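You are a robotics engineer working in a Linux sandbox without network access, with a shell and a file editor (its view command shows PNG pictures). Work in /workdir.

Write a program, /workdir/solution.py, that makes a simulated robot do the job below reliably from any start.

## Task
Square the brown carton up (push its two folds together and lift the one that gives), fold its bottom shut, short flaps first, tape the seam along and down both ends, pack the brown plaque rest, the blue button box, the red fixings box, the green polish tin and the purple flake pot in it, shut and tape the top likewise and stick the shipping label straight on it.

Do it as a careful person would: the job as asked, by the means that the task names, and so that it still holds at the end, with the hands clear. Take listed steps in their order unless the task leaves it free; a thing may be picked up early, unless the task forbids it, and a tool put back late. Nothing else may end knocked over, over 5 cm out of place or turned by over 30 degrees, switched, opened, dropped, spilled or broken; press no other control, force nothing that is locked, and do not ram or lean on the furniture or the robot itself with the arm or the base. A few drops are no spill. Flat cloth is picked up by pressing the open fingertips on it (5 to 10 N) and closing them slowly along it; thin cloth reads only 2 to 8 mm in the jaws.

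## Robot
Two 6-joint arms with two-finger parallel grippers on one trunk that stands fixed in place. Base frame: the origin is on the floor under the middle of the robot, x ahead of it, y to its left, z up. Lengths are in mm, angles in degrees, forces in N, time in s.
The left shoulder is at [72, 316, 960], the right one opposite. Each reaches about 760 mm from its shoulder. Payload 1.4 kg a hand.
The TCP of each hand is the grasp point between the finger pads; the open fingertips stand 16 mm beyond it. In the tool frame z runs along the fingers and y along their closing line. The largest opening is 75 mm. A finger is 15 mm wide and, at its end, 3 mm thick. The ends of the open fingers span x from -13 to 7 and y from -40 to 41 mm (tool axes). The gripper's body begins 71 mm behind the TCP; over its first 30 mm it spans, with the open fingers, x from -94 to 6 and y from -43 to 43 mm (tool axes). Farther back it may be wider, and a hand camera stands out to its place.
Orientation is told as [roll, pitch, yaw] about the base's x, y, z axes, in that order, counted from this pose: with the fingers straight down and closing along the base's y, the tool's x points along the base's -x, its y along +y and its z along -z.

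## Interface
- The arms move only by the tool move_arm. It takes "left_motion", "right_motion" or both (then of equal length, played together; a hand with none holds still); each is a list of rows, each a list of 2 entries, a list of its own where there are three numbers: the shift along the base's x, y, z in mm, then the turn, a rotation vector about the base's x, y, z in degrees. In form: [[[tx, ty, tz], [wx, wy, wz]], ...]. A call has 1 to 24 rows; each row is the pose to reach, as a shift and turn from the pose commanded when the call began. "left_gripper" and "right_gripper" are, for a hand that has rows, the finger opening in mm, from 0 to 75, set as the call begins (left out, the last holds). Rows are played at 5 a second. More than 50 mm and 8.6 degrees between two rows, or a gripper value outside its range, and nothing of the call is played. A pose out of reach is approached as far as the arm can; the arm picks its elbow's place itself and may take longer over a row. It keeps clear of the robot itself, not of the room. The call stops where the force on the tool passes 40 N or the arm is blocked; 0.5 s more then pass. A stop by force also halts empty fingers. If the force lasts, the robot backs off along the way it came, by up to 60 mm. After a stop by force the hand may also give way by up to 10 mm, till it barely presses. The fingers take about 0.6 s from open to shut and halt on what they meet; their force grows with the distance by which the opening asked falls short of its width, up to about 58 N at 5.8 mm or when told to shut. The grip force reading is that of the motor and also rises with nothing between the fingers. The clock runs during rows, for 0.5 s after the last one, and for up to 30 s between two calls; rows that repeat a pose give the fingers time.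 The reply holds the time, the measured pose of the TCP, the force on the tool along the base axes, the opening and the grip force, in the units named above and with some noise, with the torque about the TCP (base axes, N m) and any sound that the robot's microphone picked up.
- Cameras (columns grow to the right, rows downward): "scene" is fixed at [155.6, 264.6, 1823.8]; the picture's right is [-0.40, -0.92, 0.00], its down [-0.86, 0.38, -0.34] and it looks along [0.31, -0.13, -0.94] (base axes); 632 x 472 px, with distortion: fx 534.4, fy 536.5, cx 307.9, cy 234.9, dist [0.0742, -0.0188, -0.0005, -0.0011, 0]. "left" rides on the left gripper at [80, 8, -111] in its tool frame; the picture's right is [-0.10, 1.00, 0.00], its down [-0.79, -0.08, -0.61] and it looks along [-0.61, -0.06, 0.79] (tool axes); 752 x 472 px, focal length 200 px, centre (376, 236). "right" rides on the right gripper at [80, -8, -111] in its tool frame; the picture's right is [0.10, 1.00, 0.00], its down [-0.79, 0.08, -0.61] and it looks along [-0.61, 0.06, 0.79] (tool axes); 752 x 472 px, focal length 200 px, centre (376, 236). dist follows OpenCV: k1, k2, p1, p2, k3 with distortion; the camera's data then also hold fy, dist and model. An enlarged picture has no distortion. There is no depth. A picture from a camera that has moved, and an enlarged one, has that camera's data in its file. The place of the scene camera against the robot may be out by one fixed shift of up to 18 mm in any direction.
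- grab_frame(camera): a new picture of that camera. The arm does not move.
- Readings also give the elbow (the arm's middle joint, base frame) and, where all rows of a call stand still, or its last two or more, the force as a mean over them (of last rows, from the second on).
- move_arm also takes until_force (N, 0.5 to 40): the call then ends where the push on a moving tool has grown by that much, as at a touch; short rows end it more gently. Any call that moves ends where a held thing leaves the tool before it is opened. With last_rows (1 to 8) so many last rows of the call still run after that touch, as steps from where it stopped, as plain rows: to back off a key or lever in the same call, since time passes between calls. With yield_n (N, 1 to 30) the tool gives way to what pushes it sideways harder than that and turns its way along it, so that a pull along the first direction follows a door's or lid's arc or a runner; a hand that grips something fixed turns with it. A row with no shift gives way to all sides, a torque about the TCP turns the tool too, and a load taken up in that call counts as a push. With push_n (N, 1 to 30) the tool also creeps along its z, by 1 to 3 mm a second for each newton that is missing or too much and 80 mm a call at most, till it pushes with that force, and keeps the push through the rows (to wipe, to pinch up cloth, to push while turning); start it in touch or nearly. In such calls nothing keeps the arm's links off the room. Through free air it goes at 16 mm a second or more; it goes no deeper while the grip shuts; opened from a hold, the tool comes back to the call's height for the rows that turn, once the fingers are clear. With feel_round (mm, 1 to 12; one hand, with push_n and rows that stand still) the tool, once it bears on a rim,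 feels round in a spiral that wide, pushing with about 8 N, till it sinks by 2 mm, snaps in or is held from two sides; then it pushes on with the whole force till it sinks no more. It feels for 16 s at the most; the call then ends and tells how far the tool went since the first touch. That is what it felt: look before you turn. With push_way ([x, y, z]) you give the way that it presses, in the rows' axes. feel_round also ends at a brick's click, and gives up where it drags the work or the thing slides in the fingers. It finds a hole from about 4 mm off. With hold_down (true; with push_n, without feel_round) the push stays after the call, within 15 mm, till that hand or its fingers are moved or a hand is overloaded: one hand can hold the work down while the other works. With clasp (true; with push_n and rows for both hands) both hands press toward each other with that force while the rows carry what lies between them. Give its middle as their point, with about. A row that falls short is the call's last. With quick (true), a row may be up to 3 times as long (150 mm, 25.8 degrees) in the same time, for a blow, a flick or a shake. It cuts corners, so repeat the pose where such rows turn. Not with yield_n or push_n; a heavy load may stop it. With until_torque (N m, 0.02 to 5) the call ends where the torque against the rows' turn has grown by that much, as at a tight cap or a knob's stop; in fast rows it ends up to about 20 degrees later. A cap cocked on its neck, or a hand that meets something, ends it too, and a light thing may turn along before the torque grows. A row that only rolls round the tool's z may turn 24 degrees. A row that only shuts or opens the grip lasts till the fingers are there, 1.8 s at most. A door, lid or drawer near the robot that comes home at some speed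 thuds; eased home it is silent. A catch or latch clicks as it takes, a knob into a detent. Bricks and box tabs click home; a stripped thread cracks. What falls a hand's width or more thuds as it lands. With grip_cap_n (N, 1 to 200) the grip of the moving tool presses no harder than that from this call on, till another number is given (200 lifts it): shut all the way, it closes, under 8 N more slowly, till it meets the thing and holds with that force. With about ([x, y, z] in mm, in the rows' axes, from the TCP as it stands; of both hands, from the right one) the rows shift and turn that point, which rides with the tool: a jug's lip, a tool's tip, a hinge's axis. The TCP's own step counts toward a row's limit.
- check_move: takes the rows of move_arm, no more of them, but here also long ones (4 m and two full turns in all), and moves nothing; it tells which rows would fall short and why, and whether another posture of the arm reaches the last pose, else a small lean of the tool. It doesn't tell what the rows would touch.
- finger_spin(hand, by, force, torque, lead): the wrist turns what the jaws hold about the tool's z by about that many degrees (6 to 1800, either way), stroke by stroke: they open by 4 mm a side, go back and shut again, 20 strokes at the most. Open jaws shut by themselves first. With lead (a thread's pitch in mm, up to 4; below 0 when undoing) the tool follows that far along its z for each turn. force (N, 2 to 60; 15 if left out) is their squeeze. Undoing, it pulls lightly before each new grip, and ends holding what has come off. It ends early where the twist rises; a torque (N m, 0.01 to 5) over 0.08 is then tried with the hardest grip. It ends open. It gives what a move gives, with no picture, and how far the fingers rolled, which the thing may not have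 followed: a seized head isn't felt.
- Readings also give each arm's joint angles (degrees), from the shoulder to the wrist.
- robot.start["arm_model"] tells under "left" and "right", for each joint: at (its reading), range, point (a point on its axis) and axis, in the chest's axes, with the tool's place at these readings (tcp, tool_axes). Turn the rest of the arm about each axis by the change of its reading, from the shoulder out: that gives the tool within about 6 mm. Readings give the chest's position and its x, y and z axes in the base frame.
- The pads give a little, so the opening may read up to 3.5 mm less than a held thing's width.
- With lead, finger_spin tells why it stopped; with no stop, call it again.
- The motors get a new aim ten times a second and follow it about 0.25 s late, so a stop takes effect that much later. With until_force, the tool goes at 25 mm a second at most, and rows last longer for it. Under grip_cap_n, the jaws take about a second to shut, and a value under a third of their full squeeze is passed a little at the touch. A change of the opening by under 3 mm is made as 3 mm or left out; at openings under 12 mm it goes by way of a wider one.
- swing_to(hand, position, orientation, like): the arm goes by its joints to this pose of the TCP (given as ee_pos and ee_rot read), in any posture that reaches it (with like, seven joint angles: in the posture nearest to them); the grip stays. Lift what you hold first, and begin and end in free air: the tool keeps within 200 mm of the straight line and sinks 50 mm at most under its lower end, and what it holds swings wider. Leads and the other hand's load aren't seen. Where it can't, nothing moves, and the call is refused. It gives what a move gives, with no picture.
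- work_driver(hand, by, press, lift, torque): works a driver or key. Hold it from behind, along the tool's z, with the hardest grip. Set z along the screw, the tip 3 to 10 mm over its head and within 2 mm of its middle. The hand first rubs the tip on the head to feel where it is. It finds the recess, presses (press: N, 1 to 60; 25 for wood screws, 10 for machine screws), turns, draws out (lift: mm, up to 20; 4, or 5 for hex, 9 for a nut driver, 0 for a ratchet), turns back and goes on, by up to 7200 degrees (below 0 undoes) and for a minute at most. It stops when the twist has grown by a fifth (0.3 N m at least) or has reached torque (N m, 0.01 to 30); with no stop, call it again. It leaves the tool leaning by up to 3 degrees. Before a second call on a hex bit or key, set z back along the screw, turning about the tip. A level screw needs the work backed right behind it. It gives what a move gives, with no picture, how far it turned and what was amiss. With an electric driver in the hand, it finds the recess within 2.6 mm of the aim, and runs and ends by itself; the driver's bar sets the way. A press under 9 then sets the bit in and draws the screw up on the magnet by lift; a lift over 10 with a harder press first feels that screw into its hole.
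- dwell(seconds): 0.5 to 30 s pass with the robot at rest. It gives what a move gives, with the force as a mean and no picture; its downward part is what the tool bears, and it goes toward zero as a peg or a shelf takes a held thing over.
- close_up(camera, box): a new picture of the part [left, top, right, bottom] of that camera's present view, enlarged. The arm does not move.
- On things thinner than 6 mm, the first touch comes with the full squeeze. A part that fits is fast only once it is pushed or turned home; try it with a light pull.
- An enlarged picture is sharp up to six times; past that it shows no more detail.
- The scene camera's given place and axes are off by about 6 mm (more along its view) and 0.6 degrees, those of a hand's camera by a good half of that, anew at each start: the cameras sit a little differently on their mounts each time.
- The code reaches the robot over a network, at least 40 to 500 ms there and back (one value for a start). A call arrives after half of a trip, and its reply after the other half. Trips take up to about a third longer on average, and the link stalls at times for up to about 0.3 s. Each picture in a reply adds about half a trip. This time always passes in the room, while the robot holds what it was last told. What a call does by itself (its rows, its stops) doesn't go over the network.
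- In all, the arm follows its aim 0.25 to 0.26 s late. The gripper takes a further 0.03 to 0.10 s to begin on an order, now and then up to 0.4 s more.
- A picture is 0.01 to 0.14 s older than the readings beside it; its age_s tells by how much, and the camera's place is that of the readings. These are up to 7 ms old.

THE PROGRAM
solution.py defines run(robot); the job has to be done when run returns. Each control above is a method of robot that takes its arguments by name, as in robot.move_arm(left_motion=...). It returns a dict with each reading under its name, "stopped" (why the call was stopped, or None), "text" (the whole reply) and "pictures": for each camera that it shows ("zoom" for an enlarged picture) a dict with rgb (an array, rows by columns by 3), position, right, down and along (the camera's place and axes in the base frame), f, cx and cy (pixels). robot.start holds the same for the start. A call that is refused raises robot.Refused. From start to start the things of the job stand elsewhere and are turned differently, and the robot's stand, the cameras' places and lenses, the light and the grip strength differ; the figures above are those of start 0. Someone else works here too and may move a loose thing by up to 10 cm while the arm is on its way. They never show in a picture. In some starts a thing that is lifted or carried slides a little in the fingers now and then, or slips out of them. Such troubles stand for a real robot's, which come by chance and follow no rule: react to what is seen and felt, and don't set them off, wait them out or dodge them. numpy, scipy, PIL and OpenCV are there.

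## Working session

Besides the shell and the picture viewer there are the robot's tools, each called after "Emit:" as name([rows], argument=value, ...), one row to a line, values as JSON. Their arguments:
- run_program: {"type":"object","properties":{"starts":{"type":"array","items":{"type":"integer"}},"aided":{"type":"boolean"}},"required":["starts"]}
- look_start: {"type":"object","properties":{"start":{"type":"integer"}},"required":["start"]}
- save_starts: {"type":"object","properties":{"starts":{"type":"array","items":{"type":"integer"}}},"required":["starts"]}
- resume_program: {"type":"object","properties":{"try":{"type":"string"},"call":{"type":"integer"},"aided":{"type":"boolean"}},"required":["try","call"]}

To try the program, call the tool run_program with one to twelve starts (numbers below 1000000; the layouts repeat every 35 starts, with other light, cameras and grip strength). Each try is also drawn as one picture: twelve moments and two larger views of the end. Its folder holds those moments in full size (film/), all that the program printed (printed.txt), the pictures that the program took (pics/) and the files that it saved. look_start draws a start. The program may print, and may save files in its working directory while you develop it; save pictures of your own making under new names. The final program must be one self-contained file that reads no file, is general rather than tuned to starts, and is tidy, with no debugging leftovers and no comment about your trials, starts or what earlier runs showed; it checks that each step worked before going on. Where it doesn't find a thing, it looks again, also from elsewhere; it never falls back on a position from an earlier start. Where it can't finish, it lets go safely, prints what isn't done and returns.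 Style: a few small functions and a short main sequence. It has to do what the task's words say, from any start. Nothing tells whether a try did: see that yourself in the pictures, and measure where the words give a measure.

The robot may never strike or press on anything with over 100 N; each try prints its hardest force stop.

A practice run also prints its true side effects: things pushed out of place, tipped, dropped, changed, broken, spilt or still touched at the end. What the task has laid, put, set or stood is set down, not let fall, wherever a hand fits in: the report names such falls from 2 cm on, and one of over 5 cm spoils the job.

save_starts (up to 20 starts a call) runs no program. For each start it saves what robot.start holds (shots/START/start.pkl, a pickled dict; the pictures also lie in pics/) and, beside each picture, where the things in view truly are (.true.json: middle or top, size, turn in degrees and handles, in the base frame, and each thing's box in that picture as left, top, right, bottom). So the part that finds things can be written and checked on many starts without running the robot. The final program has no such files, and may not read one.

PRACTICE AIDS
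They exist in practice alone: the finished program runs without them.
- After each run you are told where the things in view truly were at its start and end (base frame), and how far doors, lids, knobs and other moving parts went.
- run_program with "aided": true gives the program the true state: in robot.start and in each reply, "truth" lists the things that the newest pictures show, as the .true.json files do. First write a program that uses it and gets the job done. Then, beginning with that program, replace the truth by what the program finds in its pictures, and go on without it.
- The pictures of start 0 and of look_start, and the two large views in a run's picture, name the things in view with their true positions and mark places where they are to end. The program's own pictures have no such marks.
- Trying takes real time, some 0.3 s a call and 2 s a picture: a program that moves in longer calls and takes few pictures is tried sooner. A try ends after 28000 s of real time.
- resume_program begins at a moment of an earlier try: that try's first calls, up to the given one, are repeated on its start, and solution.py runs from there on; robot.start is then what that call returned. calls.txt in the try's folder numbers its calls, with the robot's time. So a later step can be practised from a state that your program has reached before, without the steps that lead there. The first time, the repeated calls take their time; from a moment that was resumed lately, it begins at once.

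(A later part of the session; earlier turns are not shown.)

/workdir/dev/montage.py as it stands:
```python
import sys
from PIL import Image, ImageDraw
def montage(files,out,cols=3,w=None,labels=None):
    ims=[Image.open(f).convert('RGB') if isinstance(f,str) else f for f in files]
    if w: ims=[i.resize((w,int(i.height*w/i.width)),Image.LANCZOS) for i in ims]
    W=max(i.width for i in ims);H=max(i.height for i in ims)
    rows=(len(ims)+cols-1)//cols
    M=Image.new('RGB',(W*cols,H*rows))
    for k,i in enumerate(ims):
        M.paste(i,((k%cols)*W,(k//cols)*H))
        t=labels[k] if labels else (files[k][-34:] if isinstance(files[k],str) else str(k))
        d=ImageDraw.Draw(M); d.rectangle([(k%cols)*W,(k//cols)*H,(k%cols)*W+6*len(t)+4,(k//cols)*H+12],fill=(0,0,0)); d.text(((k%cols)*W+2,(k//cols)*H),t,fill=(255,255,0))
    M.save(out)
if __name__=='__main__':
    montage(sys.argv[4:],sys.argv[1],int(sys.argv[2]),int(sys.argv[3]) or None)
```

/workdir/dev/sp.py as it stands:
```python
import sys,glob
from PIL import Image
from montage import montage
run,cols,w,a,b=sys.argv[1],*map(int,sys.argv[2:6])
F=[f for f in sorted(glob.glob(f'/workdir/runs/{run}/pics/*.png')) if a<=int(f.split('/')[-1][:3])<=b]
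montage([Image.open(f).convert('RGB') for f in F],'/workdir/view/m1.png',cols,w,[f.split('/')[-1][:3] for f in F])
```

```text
truly, at the start (base frame, mm): brown carton middle [483.0, 92.0, 742.0], turned -73.0 degrees; brown plaque rest middle [615.0, 543.0, 767.0], turned -4.0 degrees; brown carton inside top [440.0, 79.0, 828.0], turned -73.0 degrees; blue button box middle [551.0, 307.0, 769.0], turned -4.0 degrees; red fixings box middle [642.0, 386.0, 770.0], turned -4.0 degrees; green polish tin middle [569.0, 472.0, 766.0], turned -4.0 degrees; purple flake pot middle [538.0, 397.0, 774.0], turned -4.0 degrees; shipping label middle [518.0, -437.0, 830.0], turned -90.0 degrees; brown carton front bottom flap middle [393.0, 64.0, 742.0], turned to 0.0 degrees (shut 90.0, open 0.0); brown carton left bottom flap middle [387.0, 99.0, 749.0], turned to 0.0 degrees (shut 90.0, open 0.0); brown carton back bottom flap middle [443.0, -98.0, 752.0], turned to 0.0 degrees (shut 90.0, open 0.0); brown carton right bottom flap middle [457.0, -130.0, 745.0], turned to -0.0 degrees (shut 90.0, open 0.0); brown carton left wall middle [473.0, 125.0, 749.0], turned to 2.0 degrees (shut 90.0, open 0.0); brown carton back wall middle [533.0, -71.0, 752.0], turned to 178.0 degrees (shut 90.0, open 0.0); brown carton right wall middle [543.0, -104.0, 745.0], turned to 2.0 degrees (shut 90.0, open 0.0); brown carton left top flap middle [559.0, 152.0, 749.0], turned to 0.0 degrees (shut 90.0, open 0.0)
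truly, at the end (base frame, mm): brown carton middle [475.0, -143.0, 792.0], turned -170.0 degrees; brown carton inside top [461.0, -57.0, 748.0], turned -170.0 degrees; blue button box middle [510.0, -22.0, 761.0], turned -172.0 degrees; red fixings box middle [393.0, -105.0, 762.0], turned -171.0 degrees; shipping label middle [467.0, -98.0, 845.0], turned -80.0 degrees; brown carton right top flap middle [383.0, -70.0, 839.0], turned to 90.0 degrees (shut 90.0, open 0.0); brown carton front top flap middle [468.0, -100.0, 843.0], turned to 90.2 degrees (shut 90.0, open 0.0); brown carton right wall middle [340.0, -77.0, 792.0], turned to 89.8 degrees (shut 90.0, open 0.0); brown carton back top flap middle [453.0, -14.0, 843.0], turned to 90.2 degrees (shut 90.0, open 0.0); brown carton left top flap middle [538.0, -44.0, 839.0], turned to 90.0 degrees (shut 90.0, open 0.0); red tape gun middle [558.0, -280.0, 784.0], turned -2.0 degrees; brown carton back wall middle [446.0, 29.0, 792.0], turned to 90.2 degrees (shut 90.0, open 0.0); label feeder middle [544.0, -437.0, 792.0], turned -90.0 degrees; brown carton front bottom flap middle [468.0, -100.0, 742.0], turned to 90.0 degrees (shut 90.0, open 0.0)
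truly, parts that move: brown carton front bottom flap turns from 90 (shut) to 0 (open) degrees: 0 at the start, 0 to 90.3 on the way, 90 at the end; brown carton left bottom flap turns from 90 (shut) to 0 (open) degrees: 0 at the start, 0 to 145.8 on the way, 89.7 at the end; brown carton back bottom flap turns from 90 (shut) to 0 (open) degrees: 0 at the start, 0 to 90.4 on the way, 90 at the end; brown carton right bottom flap turns from 90 (shut) to 0 (open) degrees: -0 at the start, -0 to 144.7 on the way, 89.7 at the end; brown carton left wall turns from 90 (shut) to 0 (open) degrees: 2 at the start, 2 to 118.7 on the way, 89.8 at the end; brown carton back wall turns from 90 (shut) to 0 (open) degrees: 178 at the start, 45 to 178 on the way, 90.2 at the end; brown carton right wall turns from 90 (shut) to 0 (open) degrees: 2 at the start, 2 to 135 on the way, 89.8 at the end; brown carton left top flap turns from 90 (shut) to 0 (open) degrees: 0 at the start, -77.5 to 137.3 on the way, 90 at the end
The carton is packed, taped and labelled.

start 184: the program ran to its end; ended at 862 s after 397 calls; force stops 0; side effects: none; picture: runs/102_start184/film.png
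truly, at the start (base frame, mm): brown carton middle [493.0, 103.0, 742.0], turned -89.0 degrees; brown plaque rest middle [536.0, 378.0, 767.0], turned 85.0 degrees; brown carton inside top [448.0, 102.0, 828.0], turned -89.0 degrees; blue button box middle [771.0, 311.0, 769.0], turned 85.0 degrees; red fixings box middle [694.0, 403.0, 770.0], turned 85.0 degrees; green polish tin middle [607.0, 331.0, 766.0], turned 85.0 degrees; purple flake pot middle [681.0, 299.0, 774.0], turned 85.0 degrees; shipping label middle [457.0, -497.0, 830.0], turned -86.0 degrees; brown carton back bottom flap middle [401.0, -68.0, 752.0], turned to 0.0 degrees (shut 90.0, open 0.0); brown carton front bottom flap middle [399.0, 102.0, 742.0], turned to 0.0 degrees (shut 90.0, open 0.0); brown carton left bottom flap middle [403.0, 137.0, 749.0], turned to 0.0 degrees (shut 90.0, open 0.0); brown carton back wall middle [495.0, -67.0, 752.0], turned to 178.0 degrees (shut 90.0, open 0.0); brown carton left wall middle [493.0, 138.0, 749.0], turned to 2.0 degrees (shut 90.0, open 0.0); brown carton back top flap middle [589.0, -66.0, 752.0], turned to 0.0 degrees (shut 90.0, open 0.0); brown carton front top flap middle [587.0, 104.0, 742.0], turned to 0.0 degrees (shut 90.0, open 0.0); brown carton left top flap middle [583.0, 139.0, 749.0], turned to 0.0 degrees (shut 90.0, open 0.0)
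truly, at the end (base frame, mm): brown carton middle [465.0, -133.0, 792.0], turned -169.0 degrees; brown plaque rest middle [489.0, -79.0, 759.0], turned -170.0 degrees; brown carton inside top [449.0, -48.0, 748.0], turned -169.0 degrees; blue button box middle [502.0, -12.0, 761.0], turned 9.0 degrees; red fixings box middle [382.0, -100.0, 762.0], turned -170.0 degrees; green polish tin middle [370.0, -39.0, 758.0], turned -89.0 degrees; purple flake pot middle [430.0, -27.0, 764.0], turned -81.0 degrees; shipping label middle [459.0, -85.0, 845.0], turned -79.0 degrees; brown carton right top flap middle [372.0, -63.0, 839.0], turned to 90.0 degrees (shut 90.0, open 0.0); brown carton front top flap middle [457.0, -91.0, 843.0], turned to 90.2 degrees (shut 90.0, open 0.0); brown carton right wall middle [329.0, -71.0, 792.0], turned to 89.9 degrees (shut 90.0, open 0.0); red tape gun middle [482.0, -338.0, 784.0], turned 2.0 degrees; brown carton back top flap middle [441.0, -5.0, 843.0], turned to 90.2 degrees (shut 90.0, open 0.0); brown carton back wall middle [433.0, 37.0, 792.0], turned to 90.1 degrees (shut 90.0, open 0.0); label feeder middle [483.0, -495.0, 792.0], turned -86.0 degrees; brown carton left top flap middle [526.0, -33.0, 839.0], turned to 90.0 degrees (shut 90.0, open 0.0)
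truly, parts that move: brown carton back bottom flap turns from 90 (shut) to 0 (open) degrees: 0 at the start, 0 to 90.3 on the way, 90 at the end; brown carton front bottom flap turns from 90 (shut) to 0 (open) degrees: 0 at the start, 0 to 90.3 on the way, 90 at the end; brown carton left bottom flap turns from 90 (shut) to 0 (open) degrees: 0 at the start, 0 to 144.8 on the way, 89.7 at the end; brown carton back wall turns from 90 (shut) to 0 (open) degrees: 178 at the start, 45 to 178 on the way, 90.1 at the end; brown carton left wall turns from 90 (shut) to 0 (open) degrees: 2 at the start, 2 to 118.2 on the way, 89.9 at the end; brown carton back top flap turns from 90 (shut) to 0 (open) degrees: 0 at the start, -0.5 to 90.3 on the way, 90.2 at the end; brown carton front top flap turns from 90 (shut) to 0 (open) degrees: 0 at the start, -6.8 to 90.3 on the way, 90.2 at the end; brown carton left top flap turns from 90 (shut) to 0 (open) degrees: 0 at the start, -76.2 to 137.3 on the way, 90 at the end
The carton is packed, taped and labelled.

start 185: the program ran to its end; ended at 851 s after 410 calls; force stops 0; side effects: none; picture: runs/102_start185/film.png
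truly, at the start (base frame, mm): brown carton middle [463.0, 128.0, 742.0], turned -98.0 degrees; brown plaque rest middle [594.0, 568.0, 767.0], turned 37.0 degrees; brown carton inside top [418.0, 134.0, 828.0], turned -98.0 degrees; blue button box middle [701.0, 349.0, 769.0], turned 37.0 degrees; red fixings box middle [719.0, 468.0, 770.0], turned 37.0 degrees; green polish tin middle [607.0, 484.0, 766.0], turned 37.0 degrees; purple flake pot middle [633.0, 407.0, 774.0], turned 37.0 degrees; shipping label middle [445.0, -387.0, 830.0], turned -95.0 degrees; brown carton back bottom flap middle [345.0, -27.0, 752.0], turned to 0.0 degrees (shut 90.0, open 0.0); brown carton right bottom flap middle [344.0, -62.0, 745.0], turned to -0.0 degrees (shut 90.0, open 0.0); brown carton back wall middle [438.0, -40.0, 752.0], turned to 178.0 degrees (shut 90.0, open 0.0); brown carton front bottom flap middle [370.0, 141.0, 742.0], turned to 0.0 degrees (shut 90.0, open 0.0); brown carton left bottom flap middle [379.0, 175.0, 749.0], turned to 0.0 degrees (shut 90.0, open 0.0); brown carton left wall middle [468.0, 162.0, 749.0], turned to 2.0 degrees (shut 90.0, open 0.0); brown carton back top flap middle [531.0, -54.0, 752.0], turned to 0.0 degrees (shut 90.0, open 0.0); brown carton front top flap middle [555.0, 114.0, 742.0], turned to 0.0 degrees (shut 90.0, open 0.0)
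truly, at the end (base frame, mm): brown carton middle [480.0, -123.0, 792.0], turned -170.0 degrees; brown carton inside top [466.0, -38.0, 748.0], turned -170.0 degrees; blue button box middle [520.0, -3.0, 761.0], turned -170.0 degrees; red fixings box middle [390.0, -92.0, 762.0], turned -171.0 degrees; purple flake pot middle [437.0, -11.0, 765.0], turned -101.0 degrees; shipping label middle [481.0, -77.0, 845.0], turned -80.0 degrees; brown carton right top flap middle [388.0, -51.0, 839.0], turned to 90.0 degrees (shut 90.0, open 0.0); brown carton front top flap middle [473.0, -81.0, 843.0], turned to 90.3 degrees (shut 90.0, open 0.0); brown carton right wall middle [345.0, -58.0, 792.0], turned to 89.7 degrees (shut 90.0, open 0.0); brown carton back top flap middle [458.0, 5.0, 843.0], turned to 90.2 degrees (shut 90.0, open 0.0); red tape gun middle [500.0, -239.0, 784.0], turned -6.0 degrees; brown carton left top flap middle [543.0, -25.0, 839.0], turned to 90.0 degrees (shut 90.0, open 0.0); label feeder middle [472.0, -390.0, 792.0], turned -96.0 degrees; packing board middle [497.0, -320.0, 747.0], turned -95.0 degrees; brown carton front bottom flap middle [473.0, -81.0, 742.0], turned to 90.0 degrees (shut 90.0, open 0.0); brown carton back wall middle [451.0, 48.0, 792.0], turned to 90.3 degrees (shut 90.0, open 0.0)
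truly, parts that move: brown carton back bottom flap turns from 90 (shut) to 0 (open) degrees: 0 at the start, -1.5 to 90.3 on the way, 90 at the end; brown carton right bottom flap turns from 90 (shut) to 0 (open) degrees: -0 at the start, -0 to 143.4 on the way, 89.7 at the end; brown carton back wall turns from 90 (shut) to 0 (open) degrees: 178 at the start, 45 to 178 on the way, 90.3 at the end; brown carton front bottom flap turns from 90 (shut) to 0 (open) degrees: 0 at the start, -1.4 to 90.3 on the way, 90 at the end; brown carton left bottom flap turns from 90 (shut) to 0 (open) degrees: 0 at the start, 0 to 147.3 on the way, 89.7 at the end; brown carton left wall turns from 90 (shut) to 0 (open) degrees: 2 at the start, 2 to 121.5 on the way, 89.7 at the end; brown carton back top flap turns from 90 (shut) to 0 (open) degrees: 0 at the start, 0 to 90.3 on the way, 90.2 at the end; brown carton front top flap turns from 90 (shut) to 0 (open) degrees: 0 at the start, -2.9 to 90.3 on the way, 90.3 at the end
The carton is packed, taped and labelled.

start 186: the program ran to its end; ended at 884 s after 417 calls; force stops 0; side effects: none; picture: runs/102_start186/film.png
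truly, at the start (base frame, mm): brown carton middle [527.0, 63.0, 742.0], turned -93.0 degrees; brown plaque rest middle [567.0, 569.0, 767.0], turned 13.0 degrees; brown carton inside top [483.0, 66.0, 828.0], turned -93.0 degrees; blue button box middle [576.0, 325.0, 769.0], turned 13.0 degrees; red fixings box middle [640.0, 426.0, 770.0], turned 13.0 degrees; green polish tin middle [544.0, 487.0, 766.0], turned 13.0 degrees; purple flake pot middle [537.0, 406.0, 774.0], turned 13.0 degrees; shipping label middle [566.0, -459.0, 830.0], turned -87.0 degrees; brown carton back bottom flap middle [425.0, -101.0, 752.0], turned to 0.0 degrees (shut 90.0, open 0.0); brown carton right bottom flap middle [427.0, -137.0, 745.0], turned to -0.0 degrees (shut 90.0, open 0.0); brown carton front bottom flap middle [434.0, 68.0, 742.0], turned to 0.0 degrees (shut 90.0, open 0.0); brown carton left bottom flap middle [439.0, 103.0, 749.0], turned to 0.0 degrees (shut 90.0, open 0.0); brown carton back wall middle [518.0, -106.0, 752.0], turned to 178.0 degrees (shut 90.0, open 0.0); brown carton right wall middle [517.0, -142.0, 745.0], turned to 2.0 degrees (shut 90.0, open 0.0); brown carton left wall middle [529.0, 98.0, 749.0], turned to 2.0 degrees (shut 90.0, open 0.0); brown carton back top flap middle [612.0, -111.0, 752.0], turned to 0.0 degrees (shut 90.0, open 0.0)
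truly, at the end (base frame, mm): brown carton middle [485.0, -134.0, 792.0], turned -169.0 degrees; brown carton inside top [468.0, -49.0, 748.0], turned -169.0 degrees; blue button box middle [525.0, -11.0, 761.0], turned -170.0 degrees; red fixings box middle [400.0, -101.0, 762.0], turned -171.0 degrees; shipping label middle [476.0, -85.0, 845.0], turned -79.0 degrees; brown carton right top flap middle [391.0, -64.0, 839.0], turned to 90.0 degrees (shut 90.0, open 0.0); brown carton front top flap middle [477.0, -92.0, 843.0], turned to 90.2 degrees (shut 90.0, open 0.0); brown carton right wall middle [349.0, -72.0, 792.0], turned to 89.8 degrees (shut 90.0, open 0.0); brown carton back top flap middle [460.0, -6.0, 843.0], turned to 90.2 degrees (shut 90.0, open 0.0); brown carton back wall middle [452.0, 36.0, 792.0], turned to 90.2 degrees (shut 90.0, open 0.0); brown carton left top flap middle [545.0, -34.0, 839.0], turned to 90.0 degrees (shut 90.0, open 0.0)
truly, parts that move: brown carton back bottom flap turns from 90 (shut) to 0 (open) degrees: 0 at the start, 0 to 90.3 on the way, 90 at the end; brown carton right bottom flap turns from 90 (shut) to 0 (open) degrees: -0 at the start, -0 to 143.8 on the way, 89.7 at the end; brown carton front bottom flap turns from 90 (shut) to 0 (open) degrees: 0 at the start, 0 to 90.3 on the way, 90 at the end; brown carton left bottom flap turns from 90 (shut) to 0 (open) degrees: 0 at the start, 0 to 146.1 on the way, 89.7 at the end; brown carton back wall turns from 90 (shut) to 0 (open) degrees: 178 at the start, 45 to 178 on the way, 90.2 at the end; brown carton right wall turns from 90 (shut) to 0 (open) degrees: 2 at the start, 2 to 135 on the way, 89.8 at the end; brown carton left wall turns from 90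 (shut) to 0 (open) degrees: 2 at the start, 2 to 119.3 on the way, 89.8 at the end; brown carton back top flap turns from 90 (shut) to 0 (open) degrees: 0 at the start, -0.4 to 90.3 on the way, 90.2 at the end
The carton is packed, taped and labelled.

start 187: the program ran to its end; ended at 845 s after 384 calls; force stops 0; side effects: none; picture: runs/102_start187/film.png
truly, at the start (base frame, mm): brown carton middle [427.0, 25.0, 742.0], turned -90.0 degrees; brown plaque rest middle [504.0, 271.0, 767.0], turned 131.0 degrees; brown carton inside top [382.0, 25.0, 828.0], turned -90.0 degrees; blue button box middle [715.0, 393.0, 769.0], turned 131.0 degrees; red fixings box middle [595.0, 402.0, 770.0], turned 131.0 degrees; green polish tin middle [587.0, 290.0, 766.0], turned 131.0 degrees; purple flake pot middle [661.0, 321.0, 774.0], turned 131.0 degrees; shipping label middle [407.0, -517.0, 830.0], turned -90.0 degrees; label feeder middle [433.0, -517.0, 792.0], turned -90.0 degrees; red tape gun middle [451.0, -359.0, 784.0], turned 0.0 degrees; packing board middle [452.0, -445.0, 747.0], turned -90.0 degrees; brown carton right bottom flap middle [337.0, -180.0, 745.0], turned to -0.0 degrees (shut 90.0, open 0.0); brown carton back bottom flap middle [333.0, -145.0, 752.0], turned to 0.0 degrees (shut 90.0, open 0.0); brown carton back wall middle [427.0, -145.0, 752.0], turned to 178.0 degrees (shut 90.0, open 0.0); brown carton back top flap middle [521.0, -145.0, 752.0], turned to 0.0 degrees (shut 90.0, open 0.0)
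truly, at the end (base frame, mm): brown carton middle [462.0, -136.0, 792.0], turned -173.0 degrees; brown plaque rest middle [486.0, -81.0, 759.0], turned 7.0 degrees; brown carton inside top [451.0, -50.0, 748.0], turned -173.0 degrees; blue button box middle [510.0, -16.0, 761.0], turned 7.0 degrees; green polish tin middle [371.0, -36.0, 758.0], turned -41.0 degrees; purple flake pot middle [425.0, -31.0, 765.0], turned -34.0 degrees; shipping label middle [453.0, -89.0, 845.0], turned -82.0 degrees; brown carton front top flap middle [457.0, -93.0, 843.0], turned to 90.2 degrees (shut 90.0, open 0.0); red tape gun middle [452.0, -364.0, 784.0], turned -3.0 degrees; brown carton right top flap middle [373.0, -60.0, 839.0], turned to 90.0 degrees (shut 90.0, open 0.0); brown carton back top flap middle [446.0, -7.0, 843.0], turned to 90.2 degrees (shut 90.0, open 0.0); brown carton right wall middle [330.0, -65.0, 792.0], turned to 89.8 degrees (shut 90.0, open 0.0); brown carton back wall middle [440.0, 36.0, 792.0], turned to 90.2 degrees (shut 90.0, open 0.0); label feeder middle [433.0, -517.0, 792.0], turned -90.0 degrees; packing board middle [452.0, -445.0, 747.0], turned -90.0 degrees; brown carton left top flap middle [529.0, -40.0, 839.0], turned to 90.0 degrees (shut 90.0, open 0.0)
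truly, parts that move: brown carton right bottom flap turns from 90 (shut) to 0 (open) degrees: -0 at the start, -0 to 143.8 on the way, 89.7 at the end; brown carton back bottom flap turns from 90 (shut) to 0 (open) degrees: 0 at the start, 0 to 90.3 on the way, 90 at the end; brown carton back wall turns from 90 (shut) to 0 (open) degrees: 178 at the start, 45 to 178 on the way, 90.2 at the end; brown carton back top flap turns from 90 (shut) to 0 (open) degrees: 0 at the start, 0 to 90.3 on the way, 90.2 at the end; brown carton right top flap turns from 90 (shut) to 0 (open) degrees: -0 at the start, -77.6 to 135.2 on the way, 90 at the end; brown carton right wall turns from 90 (shut) to 0 (open) degrees: 2 at the start, 2 to 135 on the way, 89.8 at the end; brown carton left wall turns from 90 (shut) to 0 (open) degrees: 2 at the start, 2 to 118.8 on the way, 89.8 at the end; brown carton left bottom flap turns from 90 (shut) to 0 (open) degrees: 0 at the start, 0 to 144.9 on the way, 89.7 at the end
The carton is packed, taped and labelled.

start 188: the program ran to its end; ended at 378 s after 151 calls; force stops 0; side effects: none; picture: runs/102_start188/film.png
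truly, at the start (base frame, mm): brown carton middle [386.0, 10.0, 742.0], turned -91.0 degrees; brown plaque rest middle [408.0, 269.0, 767.0], turned 93.0 degrees; brown carton inside top [341.0, 11.0, 828.0], turned -91.0 degrees; blue button box middle [650.0, 236.0, 769.0], turned 93.0 degrees; red fixings box middle [561.0, 317.0, 770.0], turned 93.0 degrees; green polish tin middle [485.0, 233.0, 766.0], turned 93.0 degrees; purple flake pot middle [563.0, 212.0, 774.0], turned 93.0 degrees; shipping label middle [406.0, -495.0, 830.0], turned -89.0 degrees; brown carton back bottom flap middle [288.0, -158.0, 752.0], turned to 0.0 degrees (shut 90.0, open 0.0); brown carton back wall middle [382.0, -160.0, 752.0], turned to 178.0 degrees (shut 90.0, open 0.0); brown carton front bottom flap middle [292.0, 12.0, 742.0], turned to 0.0 degrees (shut 90.0, open 0.0); brown carton left bottom flap middle [296.0, 47.0, 749.0], turned to 0.0 degrees (shut 90.0, open 0.0); brown carton back top flap middle [476.0, -162.0, 752.0], turned to 0.0 degrees (shut 90.0, open 0.0); brown carton left wall middle [386.0, 45.0, 749.0], turned to 2.0 degrees (shut 90.0, open 0.0); brown carton front top flap middle [479.0, 8.0, 742.0], turned to 0.0 degrees (shut 90.0, open 0.0); order board middle [539.0, 266.0, 747.0], turned 93.0 degrees
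truly, at the end (base frame, mm): brown carton middle [431.0, 67.0, 876.0], turned -170.0 degrees; brown plaque rest middle [409.0, 277.0, 767.0], turned 91.0 degrees; brown carton inside top [446.0, -19.0, 921.0], turned -170.0 degrees; blue button box middle [650.0, 238.0, 769.0], turned 91.0 degrees; red fixings box middle [563.0, 321.0, 770.0], turned 91.0 degrees; green polish tin middle [485.0, 239.0, 766.0], turned 91.0 degrees; purple flake pot middle [562.0, 216.0, 774.0], turned 91.0 degrees; shipping label middle [406.0, -495.0, 830.0], turned -89.0 degrees; brown carton back bottom flap middle [448.0, -71.0, 953.0], turned to 53.4 degrees (shut 90.0, open 0.0); brown carton front bottom flap middle [437.0, 33.0, 953.0], turned to 53.0 degrees (shut 90.0, open 0.0); brown carton right bottom flap middle [365.0, -34.0, 924.0], turned to 88.9 degrees (shut 90.0, open 0.0); brown carton back wall middle [454.0, -105.0, 876.0], turned to 92.2 degrees (shut 90.0, open 0.0); brown carton right wall middle [323.0, -40.0, 876.0], turned to 87.8 degrees (shut 90.0, open 0.0); brown carton left bottom flap middle [520.0, -4.0, 924.0], turned to 88.9 degrees (shut 90.0, open 0.0); brown carton back top flap middle [454.0, -105.0, 783.0], turned to 0.3 degrees (shut 90.0, open 0.0); label feeder middle [432.0, -495.0, 792.0], turned -89.0 degrees
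truly, parts that move: brown carton back bottom flap turns from 90 (shut) to 0 (open) degrees: 0 at the start, 0 to 90.3 on the way, 53.4 at the end; brown carton back wall turns from 90 (shut) to 0 (open) degrees: 178 at the start, 45 to 178 on the way, 92.2 at the end; brown carton front bottom flap turns from 90 (shut) to 0 (open) degrees: 0 at the start, 0 to 90.3 on the way, 53 at the end; brown carton left bottom flap turns from 90 (shut) to 0 (open) degrees: 0 at the start, 0 to 144.2 on the way, 88.9 at the end; brown carton back top flap turns from 90 (shut) to 0 (open) degrees: 0 at the start, -0.2 to 2.9 on the way, 0.3 at the end; brown carton left wall turns from 90 (shut) to 0 (open) degrees: 2 at the start, 2 to 135 on the way, 87.8 at the end; brown carton front top flap turns from 90 (shut) to 0 (open) degrees: 0 at the start, -0.6 to 1.9 on the way, 1.9 at the end; brown carton left top flap turns from 90 (shut) to 0 (open) degrees: 0 at the start, 0 to 0 on the way, -0 at the end
Backing off: stopped in row 6 (right hand): the held thing left the tool; the commanded pose is now the measured one
Giving up: the tape gun is not to be seen. Not done: shut and tape its bottom, stand it upright, pack it, shut and tape its top, label it.

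start 189: the program ran to its end; ended at 564 s after 240 calls; force stops 0; side effects: none; picture: runs/102_start189/film.png
truly, at the start (base frame, mm): brown carton middle [377.0, -25.0, 742.0], turned -90.0 degrees; brown plaque rest middle [433.0, 152.0, 767.0], turned 172.0 degrees; brown carton inside top [332.0, -25.0, 828.0], turned -90.0 degrees; blue button box middle [513.0, 383.0, 769.0], turned 172.0 degrees; red fixings box middle [416.0, 311.0, 770.0], turned 172.0 degrees; green polish tin middle [483.0, 220.0, 766.0], turned 172.0 degrees; purple flake pot middle [520.0, 293.0, 774.0], turned 172.0 degrees; shipping label middle [353.0, -535.0, 830.0], turned -94.0 degrees; label feeder middle [379.0, -537.0, 792.0], turned -94.0 degrees; red tape gun middle [407.0, -381.0, 784.0], turned -4.0 degrees; packing board middle [403.0, -466.0, 747.0], turned -94.0 degrees; brown carton right bottom flap middle [287.0, -230.0, 745.0], turned to -0.0 degrees (shut 90.0, open 0.0); brown carton right wall middle [377.0, -230.0, 745.0], turned to 2.0 degrees (shut 90.0, open 0.0); brown carton back bottom flap middle [283.0, -195.0, 752.0], turned to 0.0 degrees (shut 90.0, open 0.0); brown carton back wall middle [377.0, -195.0, 752.0], turned to 178.0 degrees (shut 90.0, open 0.0); brown carton back top flap middle [471.0, -195.0, 752.0], turned to 0.0 degrees (shut 90.0, open 0.0)
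truly, at the end (base frame, mm): brown carton middle [533.0, -101.0, 792.0], turned -89.0 degrees; brown plaque rest middle [451.0, 142.0, 767.0], turned 179.0 degrees; brown carton inside top [446.0, -103.0, 748.0], turned -89.0 degrees; blue button box middle [513.0, 384.0, 769.0], turned 172.0 degrees; red fixings box middle [482.0, -179.0, 762.0], turned 91.0 degrees; green polish tin middle [484.0, 222.0, 766.0], turned 172.0 degrees; purple flake pot middle [520.0, 294.0, 774.0], turned 172.0 degrees; shipping label middle [353.0, -535.0, 830.0], turned -94.0 degrees; brown carton right top flap middle [450.0, -253.0, 873.0], turned to -38.4 degrees (shut 90.0, open 0.0); brown carton back top flap middle [360.0, -108.0, 886.0], turned to 1.1 degrees (shut 90.0, open 0.0); brown carton front top flap middle [532.0, -101.0, 886.0], turned to 0.3 degrees (shut 90.0, open 0.0); brown carton right wall middle [448.0, -227.0, 792.0], turned to 88.6 degrees (shut 90.0, open 0.0); brown carton left top flap middle [442.0, 44.0, 873.0], turned to -39.4 degrees (shut 90.0, open 0.0); red tape gun middle [405.0, -381.0, 784.0], turned -5.0 degrees; brown carton back wall middle [359.0, -108.0, 792.0], turned to 91.4 degrees (shut 90.0, open 0.0); order board middle [462.0, 280.0, 747.0], turned 172.0 degrees
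truly, parts that move: brown carton right bottom flap turns from 90 (shut) to 0 (open) degrees: -0 at the start, -0 to 145.5 on the way, 89.9 at the end; brown carton right wall turns from 90 (shut) to 0 (open) degrees: 2 at the start, 2 to 135 on the way, 88.6 at the end; brown carton back bottom flap turns from 90 (shut) to 0 (open) degrees: 0 at the start, 0 to 90.3 on the way, 90 at the end; brown carton back wall turns from 90 (shut) to 0 (open) degrees: 178 at the start, 45 to 178 on the way, 91.4 at the end; brown carton back top flap turns from 90 (shut) to 0 (open) degrees: 0 at the start, -0.1 to 2.3 on the way, 1.1 at the end; brown carton front top flap turns from 90 (shut) to 0 (open) degrees: 0 at the start, -3.9 to 1 on the way, 0.3 at the end; brown carton left wall turns from 90 (shut) to 0 (open) degrees: 2 at the start, 2 to 135 on the way, 88.6 at the end; brown carton left top flap turns from 90 (shut) to 0 (open) degrees: 0 at the start, -74.6 to 1.4 on the way, -39.4 at the end
Backing off: stopped in row 6 (left hand): the held thing left the tool; the commanded pose is now the measured one
Giving up: stopped in row 1 (left hand): the held thing left the tool; the commanded pose is now the measured one. Not done: pack it, shut and tape its top, label it.

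start 190: the program ran to its end; ended at 1067 s after 424 calls; force stops 0; side effects: none; picture: runs/102_start190/film.png
truly, at the start (base frame, mm): brown carton middle [314.0, 56.0, 742.0], turned -90.0 degrees; brown plaque rest middle [645.0, 355.0, 767.0], turned -86.0 degrees; brown carton inside top [270.0, 56.0, 828.0], turned -90.0 degrees; blue button box middle [403.0, 382.0, 769.0], turned -86.0 degrees; red fixings box middle [494.0, 303.0, 770.0], turned -86.0 degrees; green polish tin middle [567.0, 389.0, 766.0], turned -86.0 degrees; purple flake pot middle [489.0, 408.0, 774.0], turned -86.0 degrees; shipping label middle [294.0, -481.0, 830.0], turned -89.0 degrees; brown carton back wall middle [313.0, -114.0, 752.0], turned to 178.0 degrees (shut 90.0, open 0.0); brown carton back bottom flap middle [220.0, -114.0, 752.0], turned to 0.0 degrees (shut 90.0, open 0.0); brown carton front bottom flap middle [221.0, 56.0, 742.0], turned to 0.0 degrees (shut 90.0, open 0.0); brown carton left wall middle [315.0, 91.0, 749.0], turned to 2.0 degrees (shut 90.0, open 0.0); brown carton left bottom flap middle [225.0, 91.0, 749.0], turned to 0.0 degrees (shut 90.0, open 0.0); brown carton back top flap middle [407.0, -115.0, 752.0], turned to 0.0 degrees (shut 90.0, open 0.0); brown carton front top flap middle [408.0, 55.0, 742.0], turned to 0.0 degrees (shut 90.0, open 0.0); brown carton left top flap middle [405.0, 90.0, 749.0], turned to 0.0 degrees (shut 90.0, open 0.0)
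truly, at the end (base frame, mm): brown carton middle [460.0, -131.0, 792.0], turned -169.0 degrees; brown plaque rest middle [482.0, -76.0, 759.0], turned -169.0 degrees; brown carton inside top [444.0, -46.0, 748.0], turned -169.0 degrees; red fixings box middle [378.0, -97.0, 762.0], turned -170.0 degrees; shipping label middle [444.0, -82.0, 845.0], turned -78.0 degrees; red tape gun middle [337.0, -326.0, 784.0], turned 0.0 degrees; brown carton right top flap middle [366.0, -61.0, 839.0], turned to 90.0 degrees (shut 90.0, open 0.0); brown carton front top flap middle [452.0, -89.0, 843.0], turned to 90.2 degrees (shut 90.0, open 0.0); label feeder middle [320.0, -480.0, 792.0], turned -89.0 degrees; brown carton right wall middle [324.0, -69.0, 792.0], turned to 89.9 degrees (shut 90.0, open 0.0); packing board middle [337.0, -408.0, 747.0], turned -89.0 degrees; brown carton back top flap middle [435.0, -3.0, 843.0], turned to 90.1 degrees (shut 90.0, open 0.0); brown carton back wall middle [427.0, 39.0, 792.0], turned to 90.1 degrees (shut 90.0, open 0.0); brown carton left top flap middle [521.0, -31.0, 839.0], turned to 90.0 degrees (shut 90.0, open 0.0); order board middle [515.0, 355.0, 747.0], turned -86.0 degrees; brown carton front bottom flap middle [452.0, -89.0, 742.0], turned to 90.0 degrees (shut 90.0, open 0.0)
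truly, parts that move: brown carton back wall turns from 90 (shut) to 0 (open) degrees: 178 at the start, 45 to 178 on the way, 90.1 at the end; brown carton back bottom flap turns from 90 (shut) to 0 (open) degrees: 0 at the start, 0 to 90.3 on the way, 90 at the end; brown carton front bottom flap turns from 90 (shut) to 0 (open) degrees: 0 at the start, 0 to 90.3 on the way, 90 at the end; brown carton left wall turns from 90 (shut) to 0 (open) degrees: 2 at the start, 2 to 119.3 on the way, 89.9 at the end; brown carton left bottom flap turns from 90 (shut) to 0 (open) degrees: 0 at the start, 0 to 144.4 on the way, 89.7 at the end; brown carton back top flap turns from 90 (shut) to 0 (open) degrees: 0 at the start, -0.3 to 90.3 on the way, 90.1 at the end; brown carton front top flap turns from 90 (shut) to 0 (open) degrees: 0 at the start, -6 to 90.3 on the way, 90.2 at the end; brown carton left top flap turns from 90 (shut) to 0 (open) degrees: 0 at the start, -73.3 to 137.2 on the way, 90 at the end
Backing off: stopped in row 1 (left hand): the held thing left the tool; the commanded pose is now the measured one
Backing off: stopped in row 6 (left hand): the held thing left the tool; the commanded pose is now the measured one
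The carton is packed, taped and labelled.

start 209: the program ran to its end; ended at 861 s after 403 calls; force stops 1, the hardest at 44 N; side effects: none; picture: runs/102_start209/film.png
truly, at the start (base frame, mm): brown carton middle [496.0, 113.0, 742.0], turned -95.0 degrees; brown plaque rest middle [386.0, 360.0, 767.0], turned 124.0 degrees; brown carton inside top [452.0, 117.0, 828.0], turned -95.0 degrees; blue button box middle [610.0, 456.0, 769.0], turned 124.0 degrees; red fixings box middle [492.0, 479.0, 770.0], turned 124.0 degrees; green polish tin middle [470.0, 368.0, 766.0], turned 124.0 degrees; purple flake pot middle [548.0, 391.0, 774.0], turned 124.0 degrees; shipping label middle [459.0, -413.0, 830.0], turned -85.0 degrees; label feeder middle [485.0, -411.0, 792.0], turned -85.0 degrees; packing board middle [499.0, -337.0, 747.0], turned -85.0 degrees; red tape gun middle [490.0, -252.0, 784.0], turned 5.0 degrees; brown carton right bottom flap middle [389.0, -83.0, 745.0], turned to -0.0 degrees (shut 90.0, open 0.0); brown carton back bottom flap middle [388.0, -48.0, 752.0], turned to 0.0 degrees (shut 90.0, open 0.0); brown carton back wall middle [481.0, -56.0, 752.0], turned to 178.0 degrees (shut 90.0, open 0.0); order board middle [499.0, 424.0, 747.0], turned 124.0 degrees
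truly, at the end (base frame, mm): brown carton middle [473.0, -113.0, 792.0], turned -165.0 degrees; brown carton inside top [450.0, -29.0, 748.0], turned -165.0 degrees; shipping label middle [458.0, -66.0, 845.0], turned -74.0 degrees; brown carton right top flap middle [374.0, -50.0, 839.0], turned to 90.0 degrees (shut 90.0, open 0.0); brown carton front top flap middle [462.0, -71.0, 843.0], turned to 90.2 degrees (shut 90.0, open 0.0); brown carton right wall middle [333.0, -61.0, 792.0], turned to 89.9 degrees (shut 90.0, open 0.0); red tape gun middle [493.0, -253.0, 784.0], turned 2.0 degrees; brown carton back top flap middle [439.0, 13.0, 843.0], turned to 90.2 degrees (shut 90.0, open 0.0); label feeder middle [485.0, -411.0, 792.0], turned -85.0 degrees; brown carton left top flap middle [526.0, -8.0, 839.0], turned to 90.0 degrees (shut 90.0, open 0.0); packing board middle [499.0, -337.0, 747.0], turned -86.0 degrees; brown carton back wall middle [427.0, 55.0, 792.0], turned to 90.1 degrees (shut 90.0, open 0.0); order board middle [499.0, 424.0, 747.0], turned 124.0 degrees; brown carton front bottom flap middle [462.0, -71.0, 742.0], turned to 90.0 degrees (shut 90.0, open 0.0)
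truly, parts that move: brown carton right bottom flap turns from 90 (shut) to 0 (open) degrees: -0 at the start, -0.1 to 146.9 on the way, 89.7 at the end; brown carton back bottom flap turns from 90 (shut) to 0 (open) degrees: 0 at the start, -1.4 to 90.3 on the way, 90 at the end; brown carton back wall turns from 90 (shut) to 0 (open) degrees: 178 at the start, 45 to 178 on the way, 90.1 at the end; brown carton left bottom flap turns from 90 (shut) to 0 (open) degrees: 0 at the start, 0 to 142.8 on the way, 89.7 at the end; brown carton left wall turns from 90 (shut) to 0 (open) degrees: 2 at the start, 2 to 122.3 on the way, 89.9 at the end; brown carton left top flap turns from 90 (shut) to 0 (open) degrees: 0 at the start, -73 to 137.2 on the way, 90 at the end; brown carton front bottom flap turns from 90 (shut) to 0 (open) degrees: 0 at the start, -1.2 to 90.3 on the way, 90 at the end; brown carton right wall turns from 90 (shut) to 0 (open) degrees: 2 at the start, 2 to 135 on the way, 89.9 at the end
Backing off: stopped in row 13 (left hand): the force on the tool passed its limit at 44 N (the readings are from after the stop); the commanded pose is now the measured one
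The carton is packed, taped and labelled.
```

```bash
cd /workdir; cp solution.py dev/solution_102.py; tail -32 runs/102_start188/calls.txt | tr '\n' ';'; echo; tail -32 runs/102_start189/calls.txt | tr '\n' ';'; cd dev; python sp.py 102_start188 4 460 120 160
```

```text
120 290.7 s move_arm;121 299.5 s dwell;122 301.6 s move_arm;123 305.7 s move_arm;124 305.9 s close_up;125 306.3 s close_up;126 310.9 s move_arm;127 311.1 s close_up;128 313.6 s move_arm;129 313.8 s close_up;130 316.1 s move_arm;131 318.0 s move_arm;132 318.2 s grab_frame;133 321.1 s move_arm;134 321.4 s grab_frame;135 323.4 s move_arm;136 325.0 s move_arm;137 326.6 s move_arm;138 330.0 s move_arm;139 331.0 s swing_to;140 332.1 s swing_to;141 332.4 s close_up;142 332.8 s close_up;143 341.3 s move_arm;144 341.6 s close_up;145 341.9 s close_up;146 355.8 s move_arm;147 356.1 s close_up;148 356.4 s close_up;149 374.1 s move_arm;150 375.7 s move_arm;151 378.4 s move_arm;
209 499.1 s close_up;210 504.3 s move_arm;211 504.6 s close_up;212 508.3 s move_arm;213 508.6 s close_up;214 512.0 s move_arm;215 515.6 s move_arm;216 517.6 s move_arm;217 521.2 s move_arm;218 523.4 s move_arm;219 525.6 s move_arm;220 527.6 s move_arm;221 530.3 s move_arm;222 531.9 s move_arm;223 532.2 s close_up;224 535.9 s move_arm;225 536.2 s close_up;226 536.7 s close_up;227 537.1 s close_up;228 541.3 s move_arm;229 541.6 s close_up;230 544.9 s move_arm;231 545.2 s close_up;232 548.5 s move_arm;233 551.9 s move_arm;234 554.9 s move_arm;235 556.3 s move_arm;236 557.9 s move_arm;237 559.5 s move_arm;238 562.0 s move_arm;239 562.9 s swing_to;240 564.0 s swing_to;
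```

View /workdir/runs/102_start188/film.png

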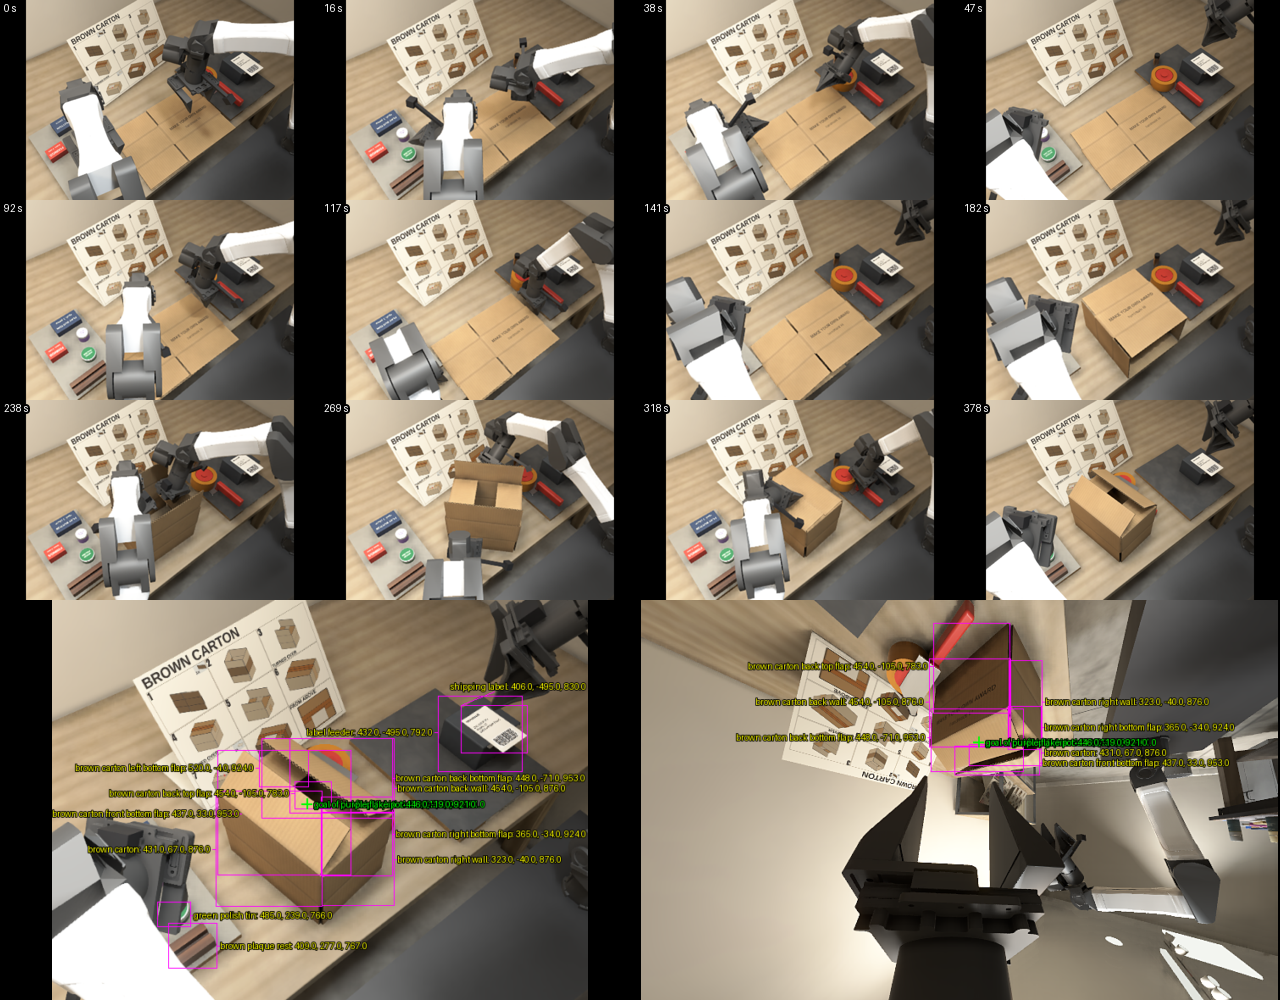

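View /workdir/view/m1.png

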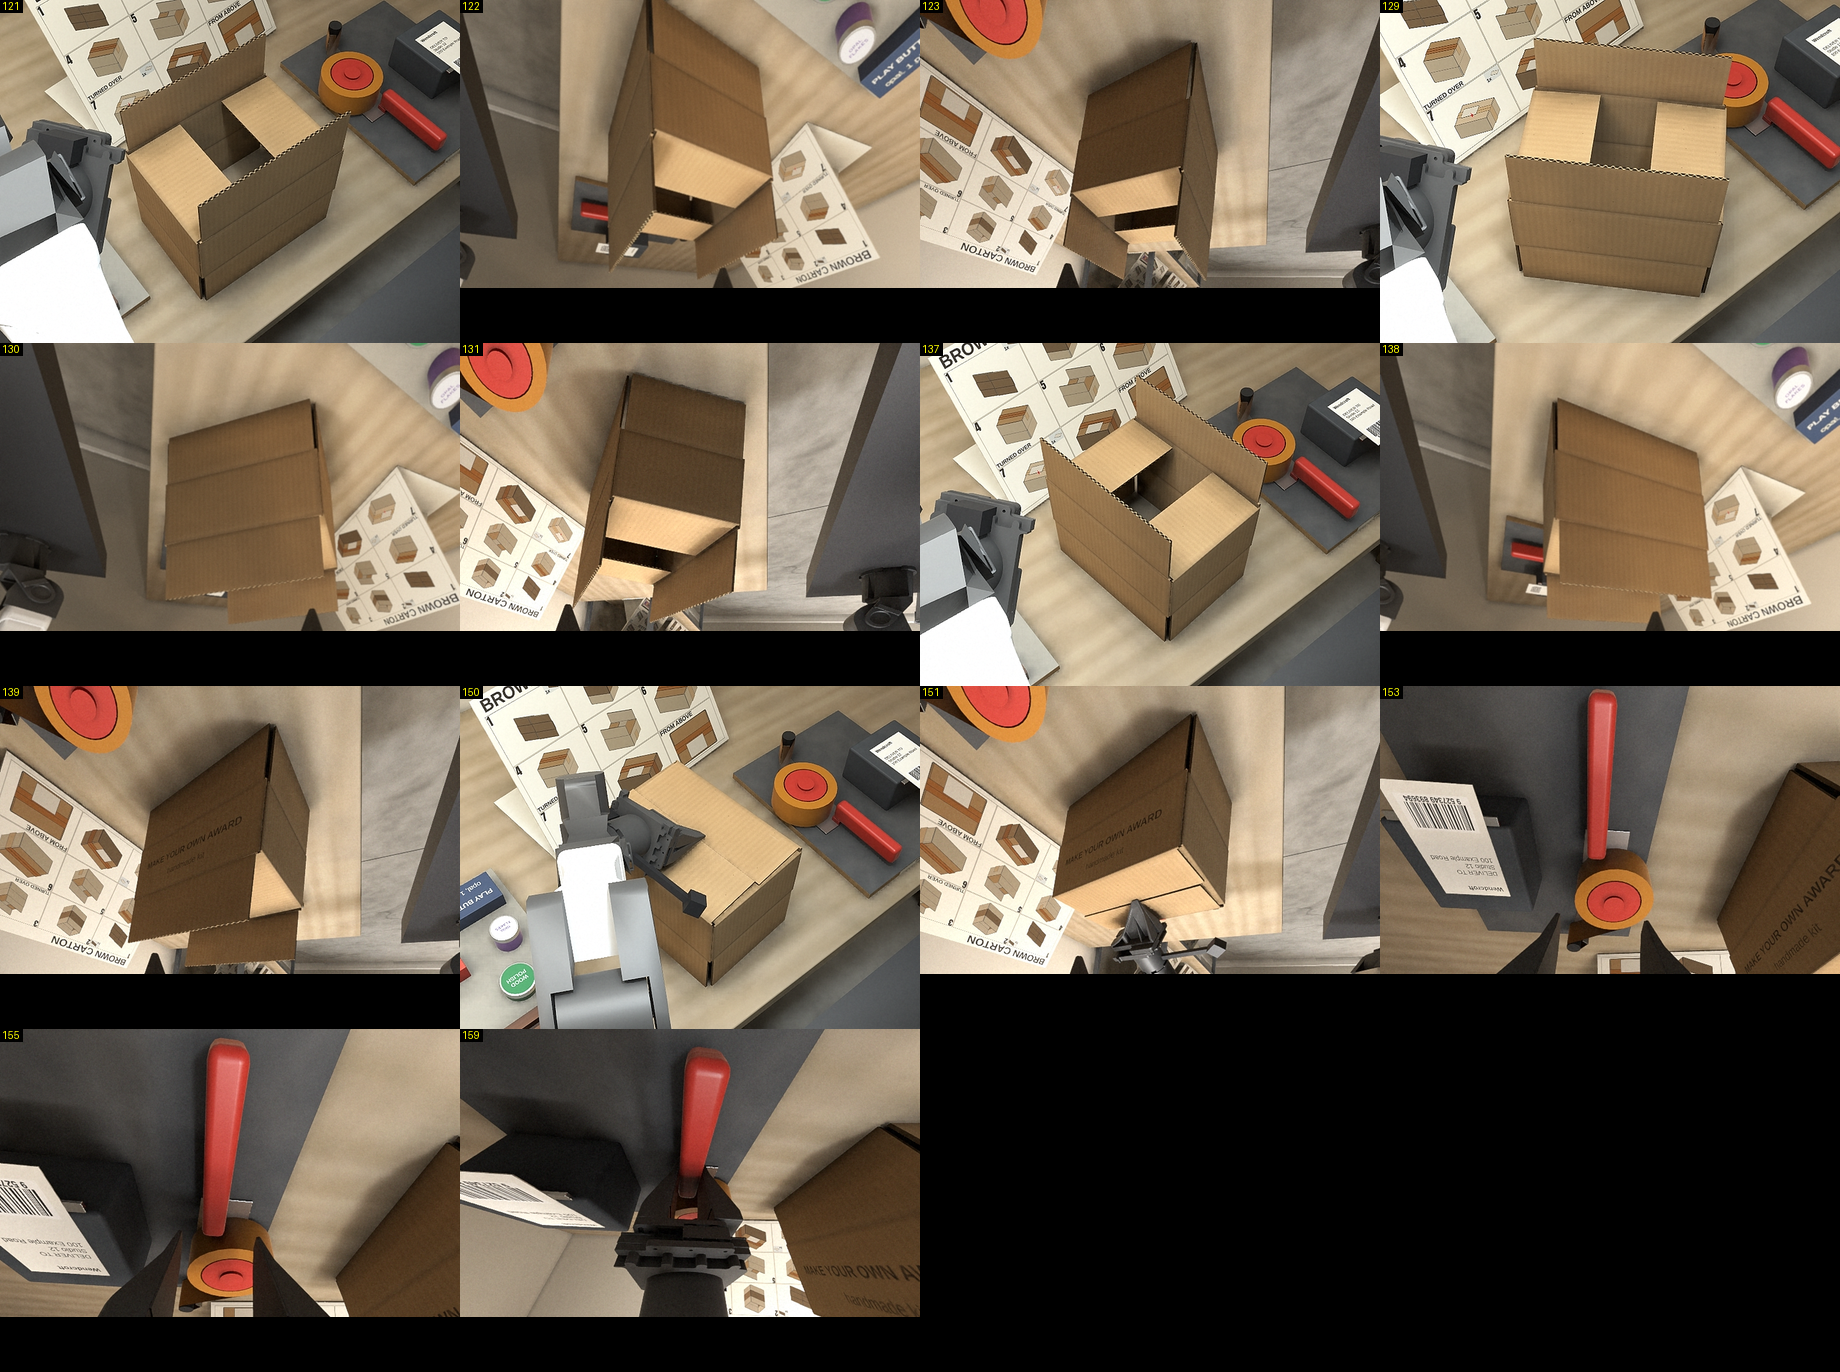

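```bash
cd /workdir/dev; python sp.py 102_start188 3 620 160 200
```

```text
(no output)
```

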